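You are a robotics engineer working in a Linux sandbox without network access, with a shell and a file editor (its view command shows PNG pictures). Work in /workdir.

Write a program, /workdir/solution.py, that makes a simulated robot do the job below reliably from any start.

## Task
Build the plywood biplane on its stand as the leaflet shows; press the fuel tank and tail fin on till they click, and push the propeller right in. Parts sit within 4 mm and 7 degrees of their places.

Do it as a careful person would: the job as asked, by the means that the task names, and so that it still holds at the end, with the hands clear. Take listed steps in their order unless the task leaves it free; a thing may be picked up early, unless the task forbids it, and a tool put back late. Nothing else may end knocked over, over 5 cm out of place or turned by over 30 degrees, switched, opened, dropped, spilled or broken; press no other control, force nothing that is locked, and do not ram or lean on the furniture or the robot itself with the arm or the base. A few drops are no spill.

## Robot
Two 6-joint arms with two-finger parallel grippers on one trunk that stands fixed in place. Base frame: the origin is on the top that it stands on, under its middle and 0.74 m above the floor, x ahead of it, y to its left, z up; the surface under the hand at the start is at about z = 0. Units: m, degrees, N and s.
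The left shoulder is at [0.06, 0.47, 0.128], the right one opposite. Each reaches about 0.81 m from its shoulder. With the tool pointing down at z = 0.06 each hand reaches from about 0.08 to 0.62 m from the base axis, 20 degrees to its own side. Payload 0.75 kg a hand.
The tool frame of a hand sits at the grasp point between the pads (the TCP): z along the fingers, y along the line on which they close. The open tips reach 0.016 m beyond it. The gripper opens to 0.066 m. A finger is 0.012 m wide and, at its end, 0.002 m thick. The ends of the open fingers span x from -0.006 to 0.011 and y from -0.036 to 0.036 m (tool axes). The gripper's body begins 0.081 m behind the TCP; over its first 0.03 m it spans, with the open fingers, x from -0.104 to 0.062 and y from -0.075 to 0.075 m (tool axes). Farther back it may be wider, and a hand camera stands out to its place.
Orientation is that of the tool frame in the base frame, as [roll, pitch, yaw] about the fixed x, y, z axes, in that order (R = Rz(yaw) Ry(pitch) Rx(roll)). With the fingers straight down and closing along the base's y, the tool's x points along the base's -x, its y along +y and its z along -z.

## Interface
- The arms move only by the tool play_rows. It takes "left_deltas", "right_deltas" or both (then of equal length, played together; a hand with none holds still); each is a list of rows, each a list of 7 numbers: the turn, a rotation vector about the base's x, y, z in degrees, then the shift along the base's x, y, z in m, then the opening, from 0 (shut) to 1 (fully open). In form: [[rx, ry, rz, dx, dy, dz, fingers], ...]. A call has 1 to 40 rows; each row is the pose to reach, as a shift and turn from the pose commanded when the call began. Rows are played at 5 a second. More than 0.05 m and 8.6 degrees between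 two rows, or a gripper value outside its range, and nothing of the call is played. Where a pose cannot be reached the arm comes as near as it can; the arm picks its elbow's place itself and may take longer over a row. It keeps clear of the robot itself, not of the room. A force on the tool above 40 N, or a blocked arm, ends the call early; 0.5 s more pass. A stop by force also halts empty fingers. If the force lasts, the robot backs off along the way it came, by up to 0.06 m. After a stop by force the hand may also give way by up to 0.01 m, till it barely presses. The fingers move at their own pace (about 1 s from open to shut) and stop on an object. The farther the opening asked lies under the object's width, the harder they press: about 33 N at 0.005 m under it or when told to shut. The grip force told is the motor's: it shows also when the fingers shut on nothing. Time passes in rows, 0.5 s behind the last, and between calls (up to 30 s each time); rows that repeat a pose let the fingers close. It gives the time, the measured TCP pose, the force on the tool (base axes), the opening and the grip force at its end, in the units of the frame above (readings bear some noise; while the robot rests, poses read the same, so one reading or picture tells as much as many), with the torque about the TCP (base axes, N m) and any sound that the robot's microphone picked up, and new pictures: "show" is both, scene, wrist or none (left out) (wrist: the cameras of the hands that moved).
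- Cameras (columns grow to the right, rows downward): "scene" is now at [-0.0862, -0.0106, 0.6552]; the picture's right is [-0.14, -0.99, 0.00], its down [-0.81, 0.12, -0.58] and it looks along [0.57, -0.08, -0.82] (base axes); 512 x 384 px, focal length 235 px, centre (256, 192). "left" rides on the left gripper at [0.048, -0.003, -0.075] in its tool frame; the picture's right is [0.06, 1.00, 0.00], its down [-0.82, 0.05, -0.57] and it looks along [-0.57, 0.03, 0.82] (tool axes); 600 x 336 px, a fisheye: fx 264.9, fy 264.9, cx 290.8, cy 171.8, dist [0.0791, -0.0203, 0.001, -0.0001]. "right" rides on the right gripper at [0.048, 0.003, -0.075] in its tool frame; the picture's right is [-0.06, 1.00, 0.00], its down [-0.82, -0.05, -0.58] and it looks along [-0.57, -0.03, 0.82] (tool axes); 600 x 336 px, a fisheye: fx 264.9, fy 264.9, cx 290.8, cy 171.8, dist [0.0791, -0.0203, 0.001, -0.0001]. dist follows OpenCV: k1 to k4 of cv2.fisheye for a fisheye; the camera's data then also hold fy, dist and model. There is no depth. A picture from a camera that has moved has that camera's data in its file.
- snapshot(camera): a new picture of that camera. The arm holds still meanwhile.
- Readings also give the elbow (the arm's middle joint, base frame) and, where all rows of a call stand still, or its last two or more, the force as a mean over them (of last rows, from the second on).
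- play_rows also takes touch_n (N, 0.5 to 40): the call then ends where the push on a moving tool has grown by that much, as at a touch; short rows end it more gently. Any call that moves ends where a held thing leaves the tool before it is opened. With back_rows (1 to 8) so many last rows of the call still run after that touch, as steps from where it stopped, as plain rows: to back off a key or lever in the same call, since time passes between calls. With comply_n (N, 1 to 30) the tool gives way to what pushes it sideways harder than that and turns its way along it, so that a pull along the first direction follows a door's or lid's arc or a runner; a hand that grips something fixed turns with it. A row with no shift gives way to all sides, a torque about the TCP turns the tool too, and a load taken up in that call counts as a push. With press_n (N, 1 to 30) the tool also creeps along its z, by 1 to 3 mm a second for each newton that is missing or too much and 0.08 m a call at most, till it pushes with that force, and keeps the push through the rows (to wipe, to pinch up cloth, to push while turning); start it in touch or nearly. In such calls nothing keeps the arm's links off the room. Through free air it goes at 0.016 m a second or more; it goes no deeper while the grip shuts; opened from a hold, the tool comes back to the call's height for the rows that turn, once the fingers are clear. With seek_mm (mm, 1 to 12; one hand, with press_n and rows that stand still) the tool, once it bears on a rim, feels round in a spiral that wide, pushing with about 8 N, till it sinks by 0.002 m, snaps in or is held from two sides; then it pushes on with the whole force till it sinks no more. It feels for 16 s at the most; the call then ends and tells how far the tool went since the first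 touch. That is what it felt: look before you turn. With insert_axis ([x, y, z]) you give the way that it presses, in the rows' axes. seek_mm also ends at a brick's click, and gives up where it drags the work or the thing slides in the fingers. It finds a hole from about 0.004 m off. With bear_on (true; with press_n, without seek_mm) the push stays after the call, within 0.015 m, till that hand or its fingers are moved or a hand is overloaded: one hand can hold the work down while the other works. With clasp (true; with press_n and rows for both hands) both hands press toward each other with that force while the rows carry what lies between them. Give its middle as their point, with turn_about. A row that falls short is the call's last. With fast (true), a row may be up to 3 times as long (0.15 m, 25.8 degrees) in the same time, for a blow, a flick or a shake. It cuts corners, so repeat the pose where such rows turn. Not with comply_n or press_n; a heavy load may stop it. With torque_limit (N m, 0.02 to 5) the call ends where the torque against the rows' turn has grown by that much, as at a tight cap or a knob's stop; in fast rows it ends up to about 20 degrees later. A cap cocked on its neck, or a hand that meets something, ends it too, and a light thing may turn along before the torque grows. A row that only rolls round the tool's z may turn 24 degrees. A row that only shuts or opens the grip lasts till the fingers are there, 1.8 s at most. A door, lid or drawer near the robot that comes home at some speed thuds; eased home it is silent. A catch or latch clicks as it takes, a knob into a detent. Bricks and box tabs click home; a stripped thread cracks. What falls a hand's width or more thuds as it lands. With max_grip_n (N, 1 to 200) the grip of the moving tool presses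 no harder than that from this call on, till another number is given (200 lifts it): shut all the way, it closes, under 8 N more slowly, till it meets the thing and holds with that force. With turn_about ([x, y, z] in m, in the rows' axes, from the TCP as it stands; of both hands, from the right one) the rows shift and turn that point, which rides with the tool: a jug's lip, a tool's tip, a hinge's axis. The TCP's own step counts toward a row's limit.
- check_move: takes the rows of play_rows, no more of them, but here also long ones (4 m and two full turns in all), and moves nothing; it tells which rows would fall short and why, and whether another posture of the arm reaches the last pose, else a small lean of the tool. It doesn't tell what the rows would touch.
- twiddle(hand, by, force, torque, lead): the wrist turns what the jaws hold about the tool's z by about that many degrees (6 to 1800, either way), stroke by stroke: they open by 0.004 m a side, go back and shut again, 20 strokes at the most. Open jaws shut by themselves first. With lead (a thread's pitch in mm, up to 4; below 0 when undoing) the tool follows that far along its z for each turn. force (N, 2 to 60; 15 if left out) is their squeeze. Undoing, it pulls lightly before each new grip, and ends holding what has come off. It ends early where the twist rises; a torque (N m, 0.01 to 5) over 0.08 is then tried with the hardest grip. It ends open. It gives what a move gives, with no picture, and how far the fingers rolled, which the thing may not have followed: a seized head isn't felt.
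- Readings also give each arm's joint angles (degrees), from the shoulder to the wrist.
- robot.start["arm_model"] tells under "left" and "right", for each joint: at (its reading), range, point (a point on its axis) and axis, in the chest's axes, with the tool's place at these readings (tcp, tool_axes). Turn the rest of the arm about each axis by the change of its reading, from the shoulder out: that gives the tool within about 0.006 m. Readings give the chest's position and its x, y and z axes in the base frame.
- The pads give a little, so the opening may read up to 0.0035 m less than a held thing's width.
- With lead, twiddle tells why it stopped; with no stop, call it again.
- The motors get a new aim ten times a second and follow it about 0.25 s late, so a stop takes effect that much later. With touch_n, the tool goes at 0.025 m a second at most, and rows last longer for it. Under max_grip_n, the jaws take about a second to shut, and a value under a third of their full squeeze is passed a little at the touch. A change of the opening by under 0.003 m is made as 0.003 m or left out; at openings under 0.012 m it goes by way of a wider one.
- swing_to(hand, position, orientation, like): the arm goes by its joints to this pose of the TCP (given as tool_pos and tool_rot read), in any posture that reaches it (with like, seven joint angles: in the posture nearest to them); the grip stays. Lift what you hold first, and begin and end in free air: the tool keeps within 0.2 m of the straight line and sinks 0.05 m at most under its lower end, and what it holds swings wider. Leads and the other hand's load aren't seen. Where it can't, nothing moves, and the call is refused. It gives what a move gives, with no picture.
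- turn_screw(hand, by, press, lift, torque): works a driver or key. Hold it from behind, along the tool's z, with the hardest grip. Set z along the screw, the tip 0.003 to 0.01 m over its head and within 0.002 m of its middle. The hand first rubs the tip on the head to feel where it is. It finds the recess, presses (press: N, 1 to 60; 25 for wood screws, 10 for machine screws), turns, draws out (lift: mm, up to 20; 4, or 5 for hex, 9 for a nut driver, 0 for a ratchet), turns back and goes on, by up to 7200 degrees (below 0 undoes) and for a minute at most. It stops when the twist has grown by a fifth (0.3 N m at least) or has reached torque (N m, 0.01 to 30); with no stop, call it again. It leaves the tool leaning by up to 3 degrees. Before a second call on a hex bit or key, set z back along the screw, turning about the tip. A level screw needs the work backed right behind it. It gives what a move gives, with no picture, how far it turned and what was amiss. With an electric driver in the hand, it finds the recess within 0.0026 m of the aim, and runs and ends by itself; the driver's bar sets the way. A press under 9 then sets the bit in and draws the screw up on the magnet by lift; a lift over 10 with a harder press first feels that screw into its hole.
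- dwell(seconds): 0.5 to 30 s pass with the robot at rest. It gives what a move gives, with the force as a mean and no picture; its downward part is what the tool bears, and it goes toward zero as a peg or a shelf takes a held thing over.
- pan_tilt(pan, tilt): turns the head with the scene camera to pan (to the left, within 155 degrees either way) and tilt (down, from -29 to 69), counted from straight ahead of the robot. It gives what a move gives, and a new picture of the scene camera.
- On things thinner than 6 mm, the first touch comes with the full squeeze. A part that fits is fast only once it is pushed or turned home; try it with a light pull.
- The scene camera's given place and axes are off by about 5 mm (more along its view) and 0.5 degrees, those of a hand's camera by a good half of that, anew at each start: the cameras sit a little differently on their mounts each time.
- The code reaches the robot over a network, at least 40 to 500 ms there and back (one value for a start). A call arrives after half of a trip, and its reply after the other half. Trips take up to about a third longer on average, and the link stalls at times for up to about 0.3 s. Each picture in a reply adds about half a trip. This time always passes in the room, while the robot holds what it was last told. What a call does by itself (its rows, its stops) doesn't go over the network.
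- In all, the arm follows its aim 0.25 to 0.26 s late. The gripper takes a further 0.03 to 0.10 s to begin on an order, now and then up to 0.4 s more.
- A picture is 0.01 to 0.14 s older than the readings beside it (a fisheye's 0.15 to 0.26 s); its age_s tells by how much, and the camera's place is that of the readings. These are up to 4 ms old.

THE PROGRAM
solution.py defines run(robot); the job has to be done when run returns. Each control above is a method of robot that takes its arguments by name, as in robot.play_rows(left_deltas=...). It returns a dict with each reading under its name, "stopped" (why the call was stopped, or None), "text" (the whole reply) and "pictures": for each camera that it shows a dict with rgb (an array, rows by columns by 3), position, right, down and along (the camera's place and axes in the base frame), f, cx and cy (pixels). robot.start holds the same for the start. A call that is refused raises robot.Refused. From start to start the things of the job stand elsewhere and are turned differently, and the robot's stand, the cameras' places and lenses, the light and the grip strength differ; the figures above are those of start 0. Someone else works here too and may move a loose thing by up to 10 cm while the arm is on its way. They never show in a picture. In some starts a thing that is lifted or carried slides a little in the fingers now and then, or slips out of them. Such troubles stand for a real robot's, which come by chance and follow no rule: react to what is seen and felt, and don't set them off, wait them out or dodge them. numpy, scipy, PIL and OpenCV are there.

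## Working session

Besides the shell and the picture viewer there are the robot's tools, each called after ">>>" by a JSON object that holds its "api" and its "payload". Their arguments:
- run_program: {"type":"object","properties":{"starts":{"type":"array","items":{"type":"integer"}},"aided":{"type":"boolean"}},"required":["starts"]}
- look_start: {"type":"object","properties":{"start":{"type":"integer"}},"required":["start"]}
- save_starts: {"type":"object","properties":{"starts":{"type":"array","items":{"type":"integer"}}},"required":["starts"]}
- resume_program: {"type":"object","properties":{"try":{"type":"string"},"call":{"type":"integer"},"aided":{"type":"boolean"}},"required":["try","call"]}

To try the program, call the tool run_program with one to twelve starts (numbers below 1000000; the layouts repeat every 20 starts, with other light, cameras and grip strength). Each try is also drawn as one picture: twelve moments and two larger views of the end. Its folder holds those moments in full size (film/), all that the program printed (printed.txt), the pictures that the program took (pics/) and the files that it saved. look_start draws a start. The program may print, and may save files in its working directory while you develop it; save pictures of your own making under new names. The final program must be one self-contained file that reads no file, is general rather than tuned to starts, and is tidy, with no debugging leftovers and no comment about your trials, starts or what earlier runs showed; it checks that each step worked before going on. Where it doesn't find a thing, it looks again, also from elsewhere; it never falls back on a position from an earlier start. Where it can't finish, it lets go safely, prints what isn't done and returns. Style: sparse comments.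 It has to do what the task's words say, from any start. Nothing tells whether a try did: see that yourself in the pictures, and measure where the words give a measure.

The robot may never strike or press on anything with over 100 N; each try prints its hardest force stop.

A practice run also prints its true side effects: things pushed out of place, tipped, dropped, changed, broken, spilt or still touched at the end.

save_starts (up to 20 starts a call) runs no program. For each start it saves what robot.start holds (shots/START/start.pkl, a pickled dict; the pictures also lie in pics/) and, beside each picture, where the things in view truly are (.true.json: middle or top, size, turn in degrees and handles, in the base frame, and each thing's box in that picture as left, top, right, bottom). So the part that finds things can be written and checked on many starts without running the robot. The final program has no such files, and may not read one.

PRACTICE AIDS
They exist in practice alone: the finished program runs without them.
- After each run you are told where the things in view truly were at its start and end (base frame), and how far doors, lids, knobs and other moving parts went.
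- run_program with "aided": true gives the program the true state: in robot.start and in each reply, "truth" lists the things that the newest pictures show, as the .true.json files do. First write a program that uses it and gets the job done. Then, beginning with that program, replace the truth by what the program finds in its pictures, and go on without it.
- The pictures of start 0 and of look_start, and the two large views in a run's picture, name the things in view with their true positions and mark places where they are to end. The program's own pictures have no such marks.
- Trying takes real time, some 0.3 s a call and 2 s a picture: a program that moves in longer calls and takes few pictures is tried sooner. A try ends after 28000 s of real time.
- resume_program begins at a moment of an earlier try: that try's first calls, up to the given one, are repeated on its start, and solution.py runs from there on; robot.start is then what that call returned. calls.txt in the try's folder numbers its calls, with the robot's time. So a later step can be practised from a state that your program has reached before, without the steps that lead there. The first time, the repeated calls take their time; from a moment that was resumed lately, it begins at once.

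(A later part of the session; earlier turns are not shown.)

>>> {"api": "run_program", "payload": {"starts": [121,122,123,125,134,139,120,126,127,128,130,135]}}

```text
start 121: the program ran to its end; ended at 886 s after 440 calls; force stops 0; side effects: none; picture: runs/035_start121/film.png
truly, at the start (base frame, m): biplane stand middle [0.328, 0.07, 0.041], turned -101.0 degrees; undercarriage middle [0.294, -0.165, 0.04], turned -83.0 degrees; lower wing middle [0.33, 0.356, 0.028], turned -94.0 degrees; fuselage middle [0.167, -0.164, 0.035], turned -166.0 degrees; wing strut middle [0.307, -0.246, 0.036], turned -83.0 degrees; wing strut middle [0.312, -0.284, 0.036], turned -83.0 degrees; upper wing middle [0.403, 0.35, 0.028], turned -94.0 degrees; tailplane middle [0.265, 0.433, 0.028], turned -94.0 degrees; propeller middle [0.332, -0.318, 0.043], turned 7.0 degrees; fuel tank middle [0.194, 0.308, 0.007], turned 14.0 degrees; tail fin middle [0.17, 0.223, 0.006], turned -116.0 degrees; wing parts board middle [0.335, 0.355, 0.013], turned -94.0 degrees; fuselage parts board middle [0.35, -0.224, 0.025], turned -83.0 degrees; biplane leaflet middle [0.602, 0.047, 0.133], turned -93.0 degrees
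truly, at the end (base frame, m): biplane stand middle [0.324, 0.065, 0.041], turned -99.0 degrees; undercarriage middle [0.299, 0.069, 0.043], turned -99.0 degrees; lower wing middle [0.298, 0.069, 0.063], turned -99.0 degrees; fuselage middle [0.327, 0.065, 0.101], turned -99.0 degrees; wing strut middle [0.286, -0.008, 0.092], turned -99.0 degrees; wing strut middle [0.31, 0.146, 0.092], turned -99.0 degrees; upper wing middle [0.299, 0.069, 0.121], turned -99.0 degrees; tailplane middle [0.394, 0.054, 0.095], turned -99.0 degrees; propeller middle [0.249, 0.077, 0.086], turned -98.0 degrees; fuel tank middle [0.299, 0.069, 0.131], turned 81.0 degrees; tail fin middle [0.396, 0.054, 0.121], turned -99.0 degrees; wing parts board middle [0.335, 0.355, 0.013], turned -94.0 degrees; fuselage parts board middle [0.349, -0.224, 0.025], turned -83.0 degrees; biplane leaflet middle [0.602, 0.047, 0.133], turned -93.0 degrees
done 10

start 122: the program ran to its end; ended at 1080 s after 513 calls; force stops 0; side effects: none; picture: runs/035_start122/film.png
truly, at the start (base frame, m): biplane stand middle [0.299, 0.051, 0.041], turned 159.0 degrees; undercarriage middle [0.118, -0.034, 0.036], turned -122.0 degrees; lower wing middle [0.281, 0.391, 0.028], turned -93.0 degrees; fuselage middle [0.322, -0.239, 0.051], turned -178.0 degrees; wing strut middle [0.225, -0.273, 0.036], turned -88.0 degrees; wing strut middle [0.226, -0.311, 0.036], turned -88.0 degrees; upper wing middle [0.354, 0.388, 0.028], turned -93.0 degrees; tailplane middle [0.213, 0.467, 0.028], turned -93.0 degrees; propeller middle [0.243, -0.347, 0.043], turned 2.0 degrees; fuel tank middle [0.168, 0.298, 0.015], turned -94.0 degrees; tail fin middle [0.166, 0.157, 0.006], turned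 32.0 degrees; biplane leaflet middle [0.524, 0.098, 0.133], turned -93.0 degrees; fuselage parts board middle [0.27, -0.256, 0.025], turned -88.0 degrees; wing parts board middle [0.286, 0.391, 0.013], turned -93.0 degrees
truly, at the end (base frame, m): biplane stand middle [0.299, 0.051, 0.041], turned 159.0 degrees; undercarriage middle [0.309, 0.075, 0.043], turned 159.0 degrees; lower wing middle [0.308, 0.075, 0.063], turned -22.0 degrees; fuselage middle [0.298, 0.048, 0.101], turned 158.0 degrees; wing strut middle [0.236, 0.104, 0.092], turned -22.0 degrees; wing strut middle [0.381, 0.045, 0.092], turned -22.0 degrees; upper wing middle [0.308, 0.075, 0.121], turned -22.0 degrees; tailplane middle [0.273, -0.016, 0.095], turned 159.0 degrees; propeller middle [0.327, 0.121, 0.086], turned 157.0 degrees; fuel tank middle [0.309, 0.075, 0.131], turned -22.0 degrees; tail fin middle [0.272, -0.017, 0.12], turned 159.0 degrees; wing parts board middle [0.286, 0.391, 0.013], turned -93.0 degrees; fuselage parts board middle [0.271, -0.256, 0.025], turned -89.0 degrees; biplane leaflet middle [0.524, 0.098, 0.133], turned -93.0 degrees
done 10

start 123: the program ran to its end; ended at 1186 s after 493 calls; force stops 0; side effects: none; picture: runs/035_start123/film.png
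truly, at the start (base frame, m): biplane stand middle [0.305, 0.044, 0.041], turned 93.0 degrees; undercarriage middle [0.153, -0.343, 0.036], turned 90.0 degrees; lower wing middle [0.27, 0.344, 0.028], turned -108.0 degrees; fuselage middle [0.14, -0.102, 0.035], turned 177.0 degrees; wing strut middle [0.24, -0.277, 0.036], turned -91.0 degrees; wing strut middle [0.24, -0.315, 0.036], turned -91.0 degrees; upper wing middle [0.339, 0.322, 0.028], turned -108.0 degrees; tailplane middle [0.224, 0.435, 0.028], turned -108.0 degrees; propeller middle [0.256, -0.351, 0.043], turned -1.0 degrees; fuel tank middle [0.157, 0.367, 0.007], turned 52.0 degrees; tail fin middle [0.21, 0.198, 0.006], turned 143.0 degrees; biplane leaflet middle [0.546, 0.076, 0.133], turned -92.0 degrees; wing parts board middle [0.274, 0.343, 0.013], turned -108.0 degrees; fuselage parts board middle [0.287, -0.261, 0.025], turned -91.0 degrees
truly, at the end (base frame, m): biplane stand middle [0.303, 0.041, 0.041], turned 91.0 degrees; lower wing middle [0.329, 0.041, 0.063], turned -88.0 degrees; fuselage middle [0.3, 0.041, 0.101], turned 91.0 degrees; wing strut middle [0.326, 0.119, 0.092], turned 92.0 degrees; wing strut middle [0.331, -0.037, 0.092], turned -88.0 degrees; upper wing middle [0.329, 0.041, 0.121], turned -88.0 degrees; tailplane middle [0.232, 0.04, 0.095], turned 91.0 degrees; propeller middle [0.379, 0.042, 0.086], turned 91.0 degrees; fuel tank middle [0.329, 0.041, 0.131], turned -89.0 degrees; tail fin middle [0.23, 0.039, 0.12], turned 92.0 degrees; wing parts board middle [0.274, 0.343, 0.013], turned -108.0 degrees; fuselage parts board middle [0.286, -0.261, 0.025], turned -91.0 degrees; biplane leaflet middle [0.546, 0.076, 0.133], turned -92.0 degrees
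done 10

start 125: the program ran to its end; ended at 1020 s after 519 calls; force stops 0; side effects: none; picture: runs/035_start125/film.png
truly, at the start (base frame, m): biplane stand middle [0.318, -0.022, 0.041], turned 159.0 degrees; undercarriage middle [0.301, -0.227, 0.04], turned -95.0 degrees; lower wing middle [0.341, 0.3, 0.028], turned -91.0 degrees; fuselage middle [0.396, -0.286, 0.051], turned 175.0 degrees; wing strut middle [0.296, -0.309, 0.036], turned -95.0 degrees; wing strut middle [0.292, -0.346, 0.036], turned -95.0 degrees; upper wing middle [0.414, 0.298, 0.028], turned -91.0 degrees; tailplane middle [0.272, 0.374, 0.028], turned -91.0 degrees; propeller middle [0.305, -0.384, 0.043], turned -5.0 degrees; fuel tank middle [0.274, 0.211, 0.023], turned -106.0 degrees; tail fin middle [0.363, 0.132, 0.006], turned -140.0 degrees; fuselage parts board middle [0.343, -0.297, 0.025], turned -95.0 degrees; biplane leaflet middle [0.585, 0.051, 0.133], turned -86.0 degrees; wing parts board middle [0.346, 0.3, 0.013], turned -91.0 degrees
truly, at the end (base frame, m): biplane stand middle [0.317, -0.028, 0.041], turned 159.0 degrees; undercarriage middle [0.326, -0.004, 0.043], turned -21.0 degrees; lower wing middle [0.326, -0.004, 0.063], turned -22.0 degrees; fuselage middle [0.315, -0.031, 0.101], turned 158.0 degrees; wing strut middle [0.254, 0.025, 0.092], turned -22.0 degrees; wing strut middle [0.398, -0.033, 0.092], turned 158.0 degrees; upper wing middle [0.326, -0.004, 0.121], turned -22.0 degrees; tailplane middle [0.29, -0.094, 0.095], turned 158.0 degrees; propeller middle [0.344, 0.042, 0.086], turned -20.0 degrees; fuel tank middle [0.326, -0.004, 0.131], turned 159.0 degrees; tail fin middle [0.289, -0.096, 0.12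], turned 159.0 degrees; fuselage parts board middle [0.34, -0.298, 0.025], turned -95.0 degrees; wing parts board middle [0.346, 0.3, 0.013], turned -91.0 degrees; biplane leaflet middle [0.585, 0.051, 0.133], turned -86.0 degrees
done 10

start 134: the program ran to its end; ended at 1425 s after 546 calls; force stops 2, the hardest at 45 N; side effects: none; picture: runs/035_start134/film.png
truly, at the start (base frame, m): biplane stand middle [0.344, 0.059, 0.041], turned 41.0 degrees; undercarriage middle [0.303, -0.154, 0.04], turned -91.0 degrees; lower wing middle [0.339, 0.333, 0.028], turned -82.0 degrees; fuselage middle [0.402, -0.206, 0.051], turned 179.0 degrees; wing strut middle [0.304, -0.236, 0.036], turned -91.0 degrees; wing strut middle [0.303, -0.274, 0.036], turned -91.0 degrees; upper wing middle [0.411, 0.343, 0.028], turned -82.0 degrees; tailplane middle [0.258, 0.394, 0.028], turned -82.0 degrees; propeller middle [0.319, -0.311, 0.043], turned -1.0 degrees; fuel tank middle [0.178, 0.278, 0.007], turned 64.0 degrees; tail fin middle [0.175, 0.191, 0.006], turned 135.0 degrees; fuselage parts board middle [0.35, -0.221, 0.025], turned -91.0 degrees; wing parts board middle [0.343, 0.333, 0.013], turned -82.0 degrees; biplane leaflet middle [0.596, 0.09, 0.133], turned -83.0 degrees
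truly, at the end (base frame, m): biplane stand middle [0.339, 0.059, 0.041], turned 39.0 degrees; undercarriage middle [0.354, 0.04, 0.044], turned -141.0 degrees; lower wing middle [0.353, 0.041, 0.065], turned -140.0 degrees; fuselage middle [0.311, 0.072, 0.109], turned 42.0 degrees; wing strut middle [0.406, 0.087, 0.104], turned 40.0 degrees; wing strut middle [0.281, -0.006, 0.086], turned -138.0 degrees; upper wing middle [0.326, 0.049, 0.131], turned -137.0 degrees; tailplane middle [0.268, 0.124, 0.096], turned 42.0 degrees; propeller middle [0.374, 0.023, 0.028], turned 32.0 degrees; fuel tank middle [0.323, 0.049, 0.14], turned 42.0 degrees; tail fin middle [0.262, 0.124, 0.12], turned 43.0 degrees; wing parts board middle [0.343, 0.333, 0.013], turned -82.0 degrees; fuselage parts board middle [0.348, -0.223, 0.025], turned -91.0 degrees; biplane leaflet middle [0.596, 0.09, 0.133], turned -83.0 degrees
self.fit, thing)
    ~~~~~~~~~~~~^^^^^^^^^^^^^^^^^
  File "/workdir/src/i_job.py", line 549, in persist
    raise Trouble('giving up on the %s' % thing.name)
a_kin.Trouble: giving up on the propeller

done 9

start 139: the program ran to its end; ended at 933 s after 456 calls; force stops 0; side effects: none; picture: runs/035_start139/film.png
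truly, at the start (base frame, m): biplane stand middle [0.278, -0.049, 0.041], turned 89.0 degrees; undercarriage middle [0.116, -0.16, 0.036], turned 63.0 degrees; lower wing middle [0.27, 0.259, 0.028], turned -58.0 degrees; fuselage middle [0.177, -0.342, 0.035], turned -178.0 degrees; wing strut middle [0.29, -0.36, 0.036], turned -88.0 degrees; wing strut middle [0.291, -0.398, 0.036], turned -88.0 degrees; upper wing middle [0.332, 0.298, 0.028], turned -58.0 degrees; tailplane middle [0.172, 0.282, 0.028], turned -58.0 degrees; propeller middle [0.308, -0.434, 0.043], turned 2.0 degrees; fuel tank middle [0.214, 0.152, 0.016], turned 87.0 degrees; tail fin middle [0.208, 0.118, 0.006], turned 121.0 degrees; fuselage parts board middle [0.336, -0.343, 0.025], turned -88.0 degrees; wing parts board middle [0.274, 0.261, 0.013], turned -58.0 degrees; biplane leaflet middle [0.616, -0.034, 0.133], turned -88.0 degrees
truly, at the end (base frame, m): biplane stand middle [0.279, -0.052, 0.041], turned 88.0 degrees; lower wing middle [0.305, -0.053, 0.063], turned 88.0 degrees; fuselage middle [0.276, -0.052, 0.101], turned 89.0 degrees; wing strut middle [0.308, 0.025, 0.092], turned -92.0 degrees; wing strut middle [0.302, -0.131, 0.092], turned -92.0 degrees; upper wing middle [0.305, -0.053, 0.121], turned -92.0 degrees; tailplane middle [0.208, -0.051, 0.095], turned 89.0 degrees; propeller middle [0.355, -0.054, 0.086], turned 89.0 degrees; fuel tank middle [0.305, -0.053, 0.131], turned 89.0 degrees; tail fin middle [0.207, -0.051, 0.12], turned 88.0 degrees; fuselage parts board middle [0.335, -0.343, 0.025], turned -89.0 degrees; wing parts board middle [0.274, 0.261, 0.013], turned -58.0 degrees; biplane leaflet middle [0.616, -0.034, 0.133], turned -88.0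 degrees
done 10

start 120: the program ran to its end; ended at 878 s after 356 calls; force stops 0; side effects: none; picture: runs/035_start120/film.png
truly, at the start (base frame, m): biplane stand middle [0.252, -0.013, 0.041], turned 118.0 degrees; undercarriage middle [0.281, -0.161, 0.036], turned 176.0 degrees; lower wing middle [0.276, 0.263, 0.028], turned -91.0 degrees; fuselage middle [0.289, -0.547, 0.035], turned -94.0 degrees; wing strut middle [0.246, -0.377, 0.036], turned -93.0 degrees; wing strut middle [0.244, -0.415, 0.036], turned -93.0 degrees; upper wing middle [0.349, 0.262, 0.028], turned -91.0 degrees; tailplane middle [0.206, 0.336, 0.028], turned -91.0 degrees; propeller middle [0.258, -0.452, 0.043], turned -3.0 degrees; fuel tank middle [0.135, 0.202, 0.007], turned 89.0 degrees; tail fin middle [0.203, 0.177, 0.038], turned -1.0 degrees; biplane leaflet middle [0.534, -0.045, 0.133], turned -93.0 degrees; fuselage parts board middle [0.293, -0.363, 0.025], turned -93.0 degrees; wing parts board middle [0.281, 0.263, 0.013], turned -91.0 degrees
truly, at the end (base frame, m): biplane stand middle [0.251, -0.017, 0.041], turned 116.0 degrees; undercarriage middle [0.325, -0.1, 0.03], turned 104.0 degrees; lower wing middle [0.313, -0.106, 0.044], turned -76.0 degrees; fuselage middle [0.267, -0.122, 0.063], turned 103.0 degrees; wing strut middle [0.251, -0.072, 0.023], turned -179.0 degrees; wing strut middle [0.454, -0.332, 0.032], turned 90.0 degrees; upper wing middle [0.349, 0.262, 0.028], turned -91.0 degrees; tailplane middle [0.206, 0.336, 0.028], turned -91.0 degrees; propeller middle [0.258, -0.452, 0.043], turned -3.0 degrees; fuel tank middle [0.135, 0.202, 0.007], turned 89.0 degrees; tail fin middle [0.203, 0.177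, 0.038], turned -1.0 degrees; fuselage parts board middle [0.293, -0.363, 0.025], turned -93.0 degrees; wing parts board middle [0.281, 0.263, 0.013], turned -91.0 degrees; biplane leaflet middle [0.534, -0.045, 0.133], turned -93.0 degrees
ist(self.fit, thing)
    ~~~~~~~~~~~~^^^^^^^^^^^^^^^^^
  File "/workdir/src/i_job.py", line 549, in persist
    raise Trouble('giving up on the %s' % thing.name)
a_kin.Trouble: giving up on the strut

done 4

start 126: the program ran to its end; ended at 1075 s after 471 calls; force stops 0; side effects: none; picture: runs/035_start126/film.png
truly, at the start (base frame, m): biplane stand middle [0.301, 0.059, 0.041], turned -69.0 degrees; undercarriage middle [0.055, -0.098, 0.036], turned 94.0 degrees; lower wing middle [0.332, 0.325, 0.028], turned -94.0 degrees; fuselage middle [0.372, -0.19, 0.051], turned -165.0 degrees; wing strut middle [0.286, -0.247, 0.036], turned -75.0 degrees; wing strut middle [0.296, -0.283, 0.036], turned -75.0 degrees; upper wing middle [0.405, 0.321, 0.028], turned -94.0 degrees; tailplane middle [0.266, 0.402, 0.028], turned -94.0 degrees; propeller middle [0.321, -0.314, 0.043], turned 15.0 degrees; fuel tank middle [0.189, 0.376, 0.007], turned 151.0 degrees; tail fin middle [0.196, 0.222, 0.009], turned -153.0 degrees; fuselage parts board middle [0.326, -0.219, 0.025], turned -75.0 degrees; wing parts board middle [0.337, 0.325, 0.013], turned -94.0 degrees; biplane leaflet middle [0.598, 0.066, 0.133], turned -95.0 degrees
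truly, at the end (base frame, m): biplane stand middle [0.3, 0.055, 0.041], turned -69.0 degrees; undercarriage middle [0.276, 0.046, 0.043], turned -68.0 degrees; lower wing middle [0.276, 0.046, 0.063], turned -68.0 degrees; fuselage middle [0.303, 0.056, 0.101], turned -68.0 degrees; wing strut middle [0.305, -0.026, 0.092], turned -67.0 degrees; wing strut middle [0.246, 0.118, 0.092], turned 112.0 degrees; upper wing middle [0.276, 0.046, 0.121], turned -68.0 degrees; tailplane middle [0.366, 0.081, 0.095], turned -69.0 degrees; propeller middle [0.23, 0.027, 0.086], turned -67.0 degrees; fuel tank middle [0.276, 0.046, 0.131], turned 112.0 degrees; tail fin middle [0.368, 0.082, 0.12], turned -69.0 degrees; wing parts board middle [0.337, 0.325, 0.013], turned -94.0 degrees; fuselage parts board middle [0.325, -0.22, 0.025], turned -75.0 degrees; biplane leaflet middle [0.598, 0.066, 0.133], turned -95.0 degrees
done 10

start 127: the program ran to its end; ended at 880 s after 433 calls; force stops 0; side effects: none; picture: runs/035_start127/film.png
truly, at the start (base frame, m): biplane stand middle [0.286, 0.019, 0.041], turned -26.0 degrees; undercarriage middle [0.305, -0.179, 0.04], turned -93.0 degrees; lower wing middle [0.333, 0.362, 0.028], turned -85.0 degrees; fuselage middle [0.402, -0.235, 0.051], turned 177.0 degrees; wing strut middle [0.303, -0.261, 0.036], turned -93.0 degrees; wing strut middle [0.3, -0.299, 0.036], turned -93.0 degrees; upper wing middle [0.406, 0.369, 0.028], turned -85.0 degrees; tailplane middle [0.256, 0.427, 0.028], turned -85.0 degrees; propeller middle [0.314, -0.336, 0.043], turned -3.0 degrees; fuel tank middle [0.191, 0.33, 0.007], turned 93.0 degrees; tail fin middle [0.155, 0.189, 0.006], turned 44.0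 degrees; wing parts board middle [0.338, 0.363, 0.013], turned -85.0 degrees; fuselage parts board middle [0.349, -0.248, 0.025], turned -93.0 degrees; biplane leaflet middle [0.596, 0.088, 0.133], turned -92.0 degrees
truly, at the end (base frame, m): biplane stand middle [0.285, 0.018, 0.041], turned -26.0 degrees; undercarriage middle [0.274, -0.006, 0.043], turned -26.0 degrees; lower wing middle [0.274, -0.005, 0.063], turned -26.0 degrees; fuselage middle [0.286, 0.02, 0.101], turned -27.0 degrees; wing strut middle [0.344, -0.04, 0.092], turned -26.0 degrees; wing strut middle [0.204, 0.029, 0.092], turned -26.0 degrees; upper wing middle [0.274, -0.005, 0.121], turned -26.0 degrees; tailplane middle [0.317, 0.081, 0.095], turned -26.0 degrees; propeller middle [0.251, -0.05, 0.086], turned -26.0 degrees; fuel tank middle [0.274, -0.006, 0.131], turned -27.0 degrees; tail fin middle [0.318, 0.083, 0.12], turned -27.0 degrees; wing parts board middle [0.338, 0.363, 0.013], turned -85.0 degrees; fuselage parts board middle [0.348, -0.249, 0.025], turned -93.0 degrees; biplane leaflet middle [0.596, 0.088, 0.133], turned -92.0 degrees
done 10

start 128: the program ran to its end; ended at 943 s after 444 calls; force stops 0; side effects: none; picture: runs/035_start128/film.png
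truly, at the start (base frame, m): biplane stand middle [0.333, -0.012, 0.041], turned -83.0 degrees; undercarriage middle [0.125, -0.224, 0.036], turned -71.0 degrees; lower wing middle [0.318, 0.303, 0.028], turned -94.0 degrees; fuselage middle [0.16, -0.117, 0.035], turned 93.0 degrees; wing strut middle [0.279, -0.296, 0.036], turned -87.0 degrees; wing strut middle [0.281, -0.334, 0.036], turned -87.0 degrees; upper wing middle [0.391, 0.297, 0.028], turned -94.0 degrees; tailplane middle [0.253, 0.38, 0.028], turned -94.0 degrees; propeller middle [0.3, -0.37, 0.043], turned 3.0 degrees; fuel tank middle [0.277, 0.158, 0.01], turned 87.0 degrees; tail fin middle [0.158, 0.111, 0.006], turned 142.0 degrees; fuselage parts board middle [0.324, -0.278, 0.025], turned -87.0 degrees; biplane leaflet middle [0.584, -0.013, 0.133], turned -80.0 degrees; wing parts board middle [0.323, 0.302, 0.013], turned -94.0 degrees
truly, at the end (base frame, m): biplane stand middle [0.333, -0.014, 0.041], turned -82.0 degrees; undercarriage middle [0.307, -0.018, 0.043], turned -82.0 degrees; lower wing middle [0.307, -0.018, 0.063], turned -82.0 degrees; fuselage middle [0.335, -0.013, 0.101], turned -81.0 degrees; wing strut middle [0.318, -0.095, 0.092], turned -82.0 degrees; wing strut middle [0.296, 0.06, 0.092], turned -82.0 degrees; upper wing middle [0.307, -0.018, 0.121], turned -82.0 degrees; tailplane middle [0.403, -0.003, 0.095], turned -82.0 degrees; propeller middle [0.258, -0.025, 0.086], turned -82.0 degrees; fuel tank middle [0.307, -0.018, 0.131], turned -81.0 degrees; tail fin middle [0.405, -0.003, 0.12], turned -81.0 degrees; wing parts board middle [0.323, 0.302, 0.013], turned -94.0 degrees; fuselage parts board middle [0.323, -0.278, 0.025], turned -87.0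 degrees; biplane leaflet middle [0.584, -0.013, 0.133], turned -80.0 degrees
done 10

start 130: the program ran to its end; ended at 1013 s after 474 calls; force stops 0; side effects: none; picture: runs/035_start130/film.png
truly, at the start (base frame, m): biplane stand middle [0.301, -0.08, 0.041], turned -122.0 degrees; undercarriage middle [0.302, -0.284, 0.04], turned -91.0 degrees; lower wing middle [0.327, 0.207, 0.028], turned -95.0 degrees; fuselage middle [0.358, -0.539, 0.035], turned -101.0 degrees; wing strut middle [0.302, -0.366, 0.036], turned -91.0 degrees; wing strut middle [0.301, -0.404, 0.036], turned -91.0 degrees; upper wing middle [0.399, 0.201, 0.028], turned -95.0 degrees; tailplane middle [0.262, 0.285, 0.028], turned -95.0 degrees; propeller middle [0.317, -0.441, 0.043], turned -1.0 degrees; fuel tank middle [0.161, 0.301, 0.007], turned 143.0 degrees; tail fin middle [0.177, 0.168, 0.006], turned 131.0 degrees; wing parts board middle [0.332, 0.207, 0.013], turned -95.0 degrees; biplane leaflet middle [0.576, -0.013, 0.133], turned -89.0 degrees; fuselage parts board middle [0.348, -0.351, 0.025], turned -91.0 degrees
truly, at the end (base frame, m): biplane stand middle [0.3, -0.081, 0.041], turned -121.0 degrees; undercarriage middle [0.278, -0.068, 0.043], turned 59.0 degrees; lower wing middle [0.278, -0.068, 0.063], turned -120.0 degrees; fuselage middle [0.302, -0.083, 0.101], turned -120.0 degrees; wing strut middle [0.24, -0.136, 0.092], turned 61.0 degrees; wing strut middle [0.316, 0.0, 0.092], turned -120.0 degrees; upper wing middle [0.278, -0.068, 0.121], turned -120.0 degrees; tailplane middle [0.361, -0.117, 0.095], turned -120.0 degrees; propeller middle [0.235, -0.043, 0.086], turned -120.0 degrees; fuel tank middle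 [0.278, -0.068, 0.131], turned -120.0 degrees; tail fin middle [0.363, -0.118, 0.12], turned -120.0 degrees; fuselage parts board middle [0.347, -0.351, 0.025], turned -91.0 degrees; wing parts board middle [0.332, 0.207, 0.013], turned -95.0 degrees; biplane leaflet middle [0.576, -0.013, 0.133], turned -89.0 degrees
done 10

start 135: the program ran to its end; ended at 1205 s after 542 calls; force stops 0; side effects: none; picture: runs/035_start135/film.png
truly, at the start (base frame, m): biplane stand middle [0.286, -0.029, 0.041], turned -94.0 degrees; undercarriage middle [0.249, -0.239, 0.04], turned -98.0 degrees; lower wing middle [0.264, 0.243, 0.028], turned -84.0 degrees; fuselage middle [0.34, -0.303, 0.051], turned 172.0 degrees; wing strut middle [0.239, -0.321, 0.036], turned -98.0 degrees; wing strut middle [0.233, -0.358, 0.036], turned -98.0 degrees; upper wing middle [0.336, 0.25, 0.028], turned -84.0 degrees; tailplane middle [0.186, 0.307, 0.028], turned -84.0 degrees; propeller middle [0.244, -0.397, 0.043], turned -8.0 degrees; fuel tank middle [0.159, 0.171, 0.018], turned 98.0 degrees; tail fin middle [0.261, 0.086, 0.006], turned -31.0 degrees; biplane leaflet middle [0.539, 0.001, 0.133], turned -96.0 degrees; fuselage parts board middle [0.287, -0.311, 0.025], turned -98.0 degrees; wing parts board middle [0.268, 0.243, 0.013], turned -84.0 degrees
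truly, at the end (base frame, m): biplane stand middle [0.286, -0.031, 0.041], turned -93.0 degrees; undercarriage middle [0.26, -0.03, 0.043], turned -93.0 degrees; lower wing middle [0.26, -0.03, 0.063], turned -94.0 degrees; fuselage middle [0.288, -0.031, 0.101], turned -92.0 degrees; wing strut middle [0.255, -0.108, 0.092], turned -94.0 degrees; wing strut middle [0.265, 0.048, 0.092], turned -94.0 degrees; upper wing middle [0.26, -0.03, 0.121], turned -94.0 degrees; tailplane middle [0.357, -0.034, 0.095], turned -92.0 degrees; propeller middle [0.21, -0.028, 0.086], turned -94.0 degrees; fuel tank middle [0.26, -0.03, 0.131], turned -92.0 degrees; tail fin middle [0.358, -0.034, 0.12], turned -93.0 degrees; fuselage parts board middle [0.285, -0.312, 0.025], turned -98.0 degrees; wing parts board middle [0.269, 0.243, 0.013], turned -84.0 degrees; biplane leaflet middle [0.539, 0.001, 0.133], turned -96.0 degrees
done 10
```

```bash
cd /workdir; for r in runs/035_*; do echo "== $r"; grep -E 'TROUBLE| > |!!' $r/log.txt | grep -v 'heard.*\(snap\|click\)' | cut -c1-170; done 2>&1 | head -150; cat tmp/ll.sh; cat tmp/v.py | head -30; cat tmp/pm.py
```

```text
== runs/035_start120
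23 0  > search undercarriage
30 0  > search fuselage
36 0  > search tank
42 0  > search fin
52 138   !! play_rows left hand out of reach, approached as far as the arm can: row 25 (row 25: the arm would meet the robot's body; short by 0.018 m and 2.0 degrees)
52 138  TROUBLE a move ended early: out of reach
156 0  > withdraw fuselage 
205 0  > withdraw strut 
221 538  > withdraw strut STUCK
241 0  TROUBLE the lower wing is not where it should be
241 0  > recover strut
242 586  > look_over
247 0  TROUBLE the lower wing is not where it should be
247 0  > recover strut
248 603  > look_over
253 0  TROUBLE the lower wing is not where it should be
253 0  > recover strut
254 620  > look_over
257 0  > put_down right
277 0  TROUBLE the lower wing is not where it should be
277 0  > recover strut
278 686  > look_over
283 0  TROUBLE the lower wing is not where it should be
283 0  > recover strut
284 697  > look_over
289 0  TROUBLE the lower wing is not where it should be
289 0  > recover strut
290 709  > look_over
293 0  > put_down right
312 0  TROUBLE the lower wing is not where it should be
312 0  > recover strut
313 767  > look_over
318 0  TROUBLE the lower wing is not where it should be
318 0  > recover strut
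319 779  > look_over
324 0  TROUBLE the lower wing is not where it should be
324 0  > recover strut
325 791  > look_over
328 0  > put_down right
348 0  TROUBLE the lower wing is not where it should be
348 0  TROUBLE giving up on the strut
348 0  > recover strut
349 851  > look_over
351 856  > put_down right
== runs/035_start121
23 0  > search fuselage
30 0  > search tank
36 0  > search fin
305 0  > withdraw tailplane 
353 702   !! play_rows heard: pop
389 0  > withdraw propeller 
== runs/035_start122
23 0  > search undercarriage
30 0  > search tank
36 0  > search fin
85 192   !! play_rows stopped in row 11 (left hand): the held thing left the tool; the commanded pose is now the measured one
85 192  TROUBLE a move ended early: stopped in row 11 (left hand): the held thing left the tool; the commanded pose is now the measured one
85 192  > recover lower wing
86 193  > search lower wing
105 236   !! play_rows stopped in row 8 (left hand): the held thing left the tool; the commanded pose is now the measured one
105 236  TROUBLE a move ended early: stopped in row 8 (left hand): the held thing left the tool; the commanded pose is now the measured one
105 236  > recover lower wing
106 238  > search lower wing
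139 0  > withdraw lower wing 
== runs/035_start123
23 0  > search undercarriage
30 0  > search fuselage
37 0  > search tank
43 0  > search fin
128 310   !! play_rows stopped in row 11 (left hand): the held thing left the tool; the commanded pose is now the measured one
128 310  TROUBLE a move ended early: stopped in row 11 (left hand): the held thing left the tool; the commanded pose is now the measured one
128 310  > recover fuselage
131 314  > search fuselage
290 0  > drag tank
== runs/035_start125
23 0  > search tank
31 0  > search fin
273 0  > withdraw tank 
390 0  > withdraw fin 
== runs/035_start126
23 0  > search undercarriage
30 0  > search tank
36 0  > search fin
72 0  > move_aside fin
85 0  > put_down left
222 500  > withdraw strut STUCK
451 0  > centre_tail
== runs/035_start127
23 0  > search tank
29 0  > search fin
== runs/035_start128
23 0  > search undercarriage
30 0  > search fuselage
37 0  > search tank
43 0  > search fin
== runs/035_start130
23 0  > search fuselage
29 0  > search tank
37 0  > search fin
448 0  > centre_tail
== runs/035_start134
23 0  > search tank
29 0  > search fin
326 759   !! play_rows stops so far: 1, the hardest at 40 N | stopped in row 5 (left hand): the force on the tool passed its limit at 40 N (the readings are from after th
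326 759  TROUBLE a move ended early: stopped in row 5 (left hand): the force on the tool passed its limit at 40 N (the readings are from after the stop); the commanded po
326 759  > recover fin
329 765  > look_over
349 0  > withdraw fin 
365 846   !! play_rows stops so far: 2, the hardest at 45 N | stopped in row 8 (left hand): the force on the tool passed its limit at 45 N (the readings are from after th
365 846  TROUBLE a move ended early: stopped in row 8 (left hand): the force on the tool passed its limit at 45 N (the readings are from after the stop); the commanded po
365 846  > recover fin
368 852  > look_over
388 0  TROUBLE the fuselage is not where it should be
388 0  > recover fin
389 908  > look_over
392 0  > put_down right
486 0  TROUBLE the propeller is not where it should be
486 0  > recover propeller
490 0  > look_over
494 0  > look_over
496 1174  > search propeller
521 0  > drag propeller
521 0  > drag propeller
521 0  TROUBLE no way to pick the propeller up
521 0  > recover propeller
524 0  > drag propeller
524 0  > drag propeller
524 0  TROUBLE no way to pick the propeller up
524 0  > recover propeller
527 0  > drag propeller
527 0  > drag propeller
527 0  TROUBLE no way to pick the propeller up
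527 0  > recover propeller
530 0  > drag propeller
530 0  > drag propeller
530 0  TROUBLE no way to pick the propeller up
530 0  > recover propeller
533 0  > drag propeller
533 0  > drag propeller
533 0  TROUBLE no way to pick the propeller up
533 0  > recover propeller
536 0  > drag propeller
536 0  > drag propeller
536 0  TROUBLE no way to pick the propeller up
536 0  > recover propeller
539 0  > drag propeller
539 0  > drag propeller
539 0  TROUBLE no way to pick the propeller up
539 0  > recover propeller
awk -v a=$2 -v b=$3 '($1+0>=a && $1+0<=b)' /workdir/runs/$1/log.txt | grep -v saved | sed -E 's/ +/ /g; s/\[ /[/g; s/ \]/]/g; s/^([0-9]+) 0 /\1 /; s/read \[[^]]*\] //; s/ wing :[^ ]*//; s/ (fin|tank|prope|tailp|strut|under):[^ ]*//g' | cut -c1-${W:-140}
# tile overlays: v.py RUN n n n ... [cCOLS] [sSCALE]
import os,sys,cv2,numpy as np,glob; sys.path.insert(0,'/workdir/tmp')
from dev import tile
run=sorted(glob.glob('/workdir/runs/'+sys.argv[1]+'*'))[0] if not sys.argv[1].startswith('/') else sys.argv[1]; A=sys.argv[2:]
A=[a if not a.isdigit() else str(min((int(f[:-4]) for f in os.listdir(run+'/ov')),key=lambda n:abs(n-int(a)+.1))) for a in A]
o={a[0]:a[1:] for a in A if not a[0].isdigit()}; sc=float(o.get('s',.7)); ims=[cv2.imread(f'{run}/ov/{a}.jpg') for a in A if a[0].isdigit()]
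if 'z' in o: x,y,w,h=map(int,o['z'].split(',')); ims=[i[y:y+h,x:x+w] for i in ims]
tile([cv2.resize(i,None,fx=sc,fy=sc,interpolation=cv2.INTER_AREA if sc<1 else cv2.INTER_CUBIC) for i in ims],int(o.get('c',2)),'/workdir/tmp/o.png')
# pm.py RUN t0 t1 [step]: montage of the pictures taken between two robot times
import sys,glob,cv2,numpy as np,os
r='/workdir/runs/'+sys.argv[1]; t0,t1=map(float,sys.argv[2:4]); st=int(sys.argv[4]) if len(sys.argv)>4 else 1
T={int(l.split()[0]):float(l.split()[1]) for l in open(r+'/calls.txt')}
fs=[(int(os.path.basename(f).split('_')[0]),f) for f in glob.glob(r+'/pics/*.png')]
fs=[(n,f) for n,f in sorted(fs) if t0<=T.get(n,0)<=t1][::st]; ims=[]
for n,f in fs[:36]:
    c=cv2.resize(cv2.imread(f),(300,168),interpolation=cv2.INTER_AREA); cv2.putText(c,'%d %s %.0fs'%(n,f.split('_')[-1][0],T.get(n,0)),(3,14),0,.5,(0,255,255),1); ims.append(c)
while len(ims)%6: ims.append(ims[0]*0)
cv2.imwrite('/workdir/tmp/o.png',np.vstack([np.hstack(ims[k:k+6]) for k in range(0,len(ims),6)])); print(len(fs))
```

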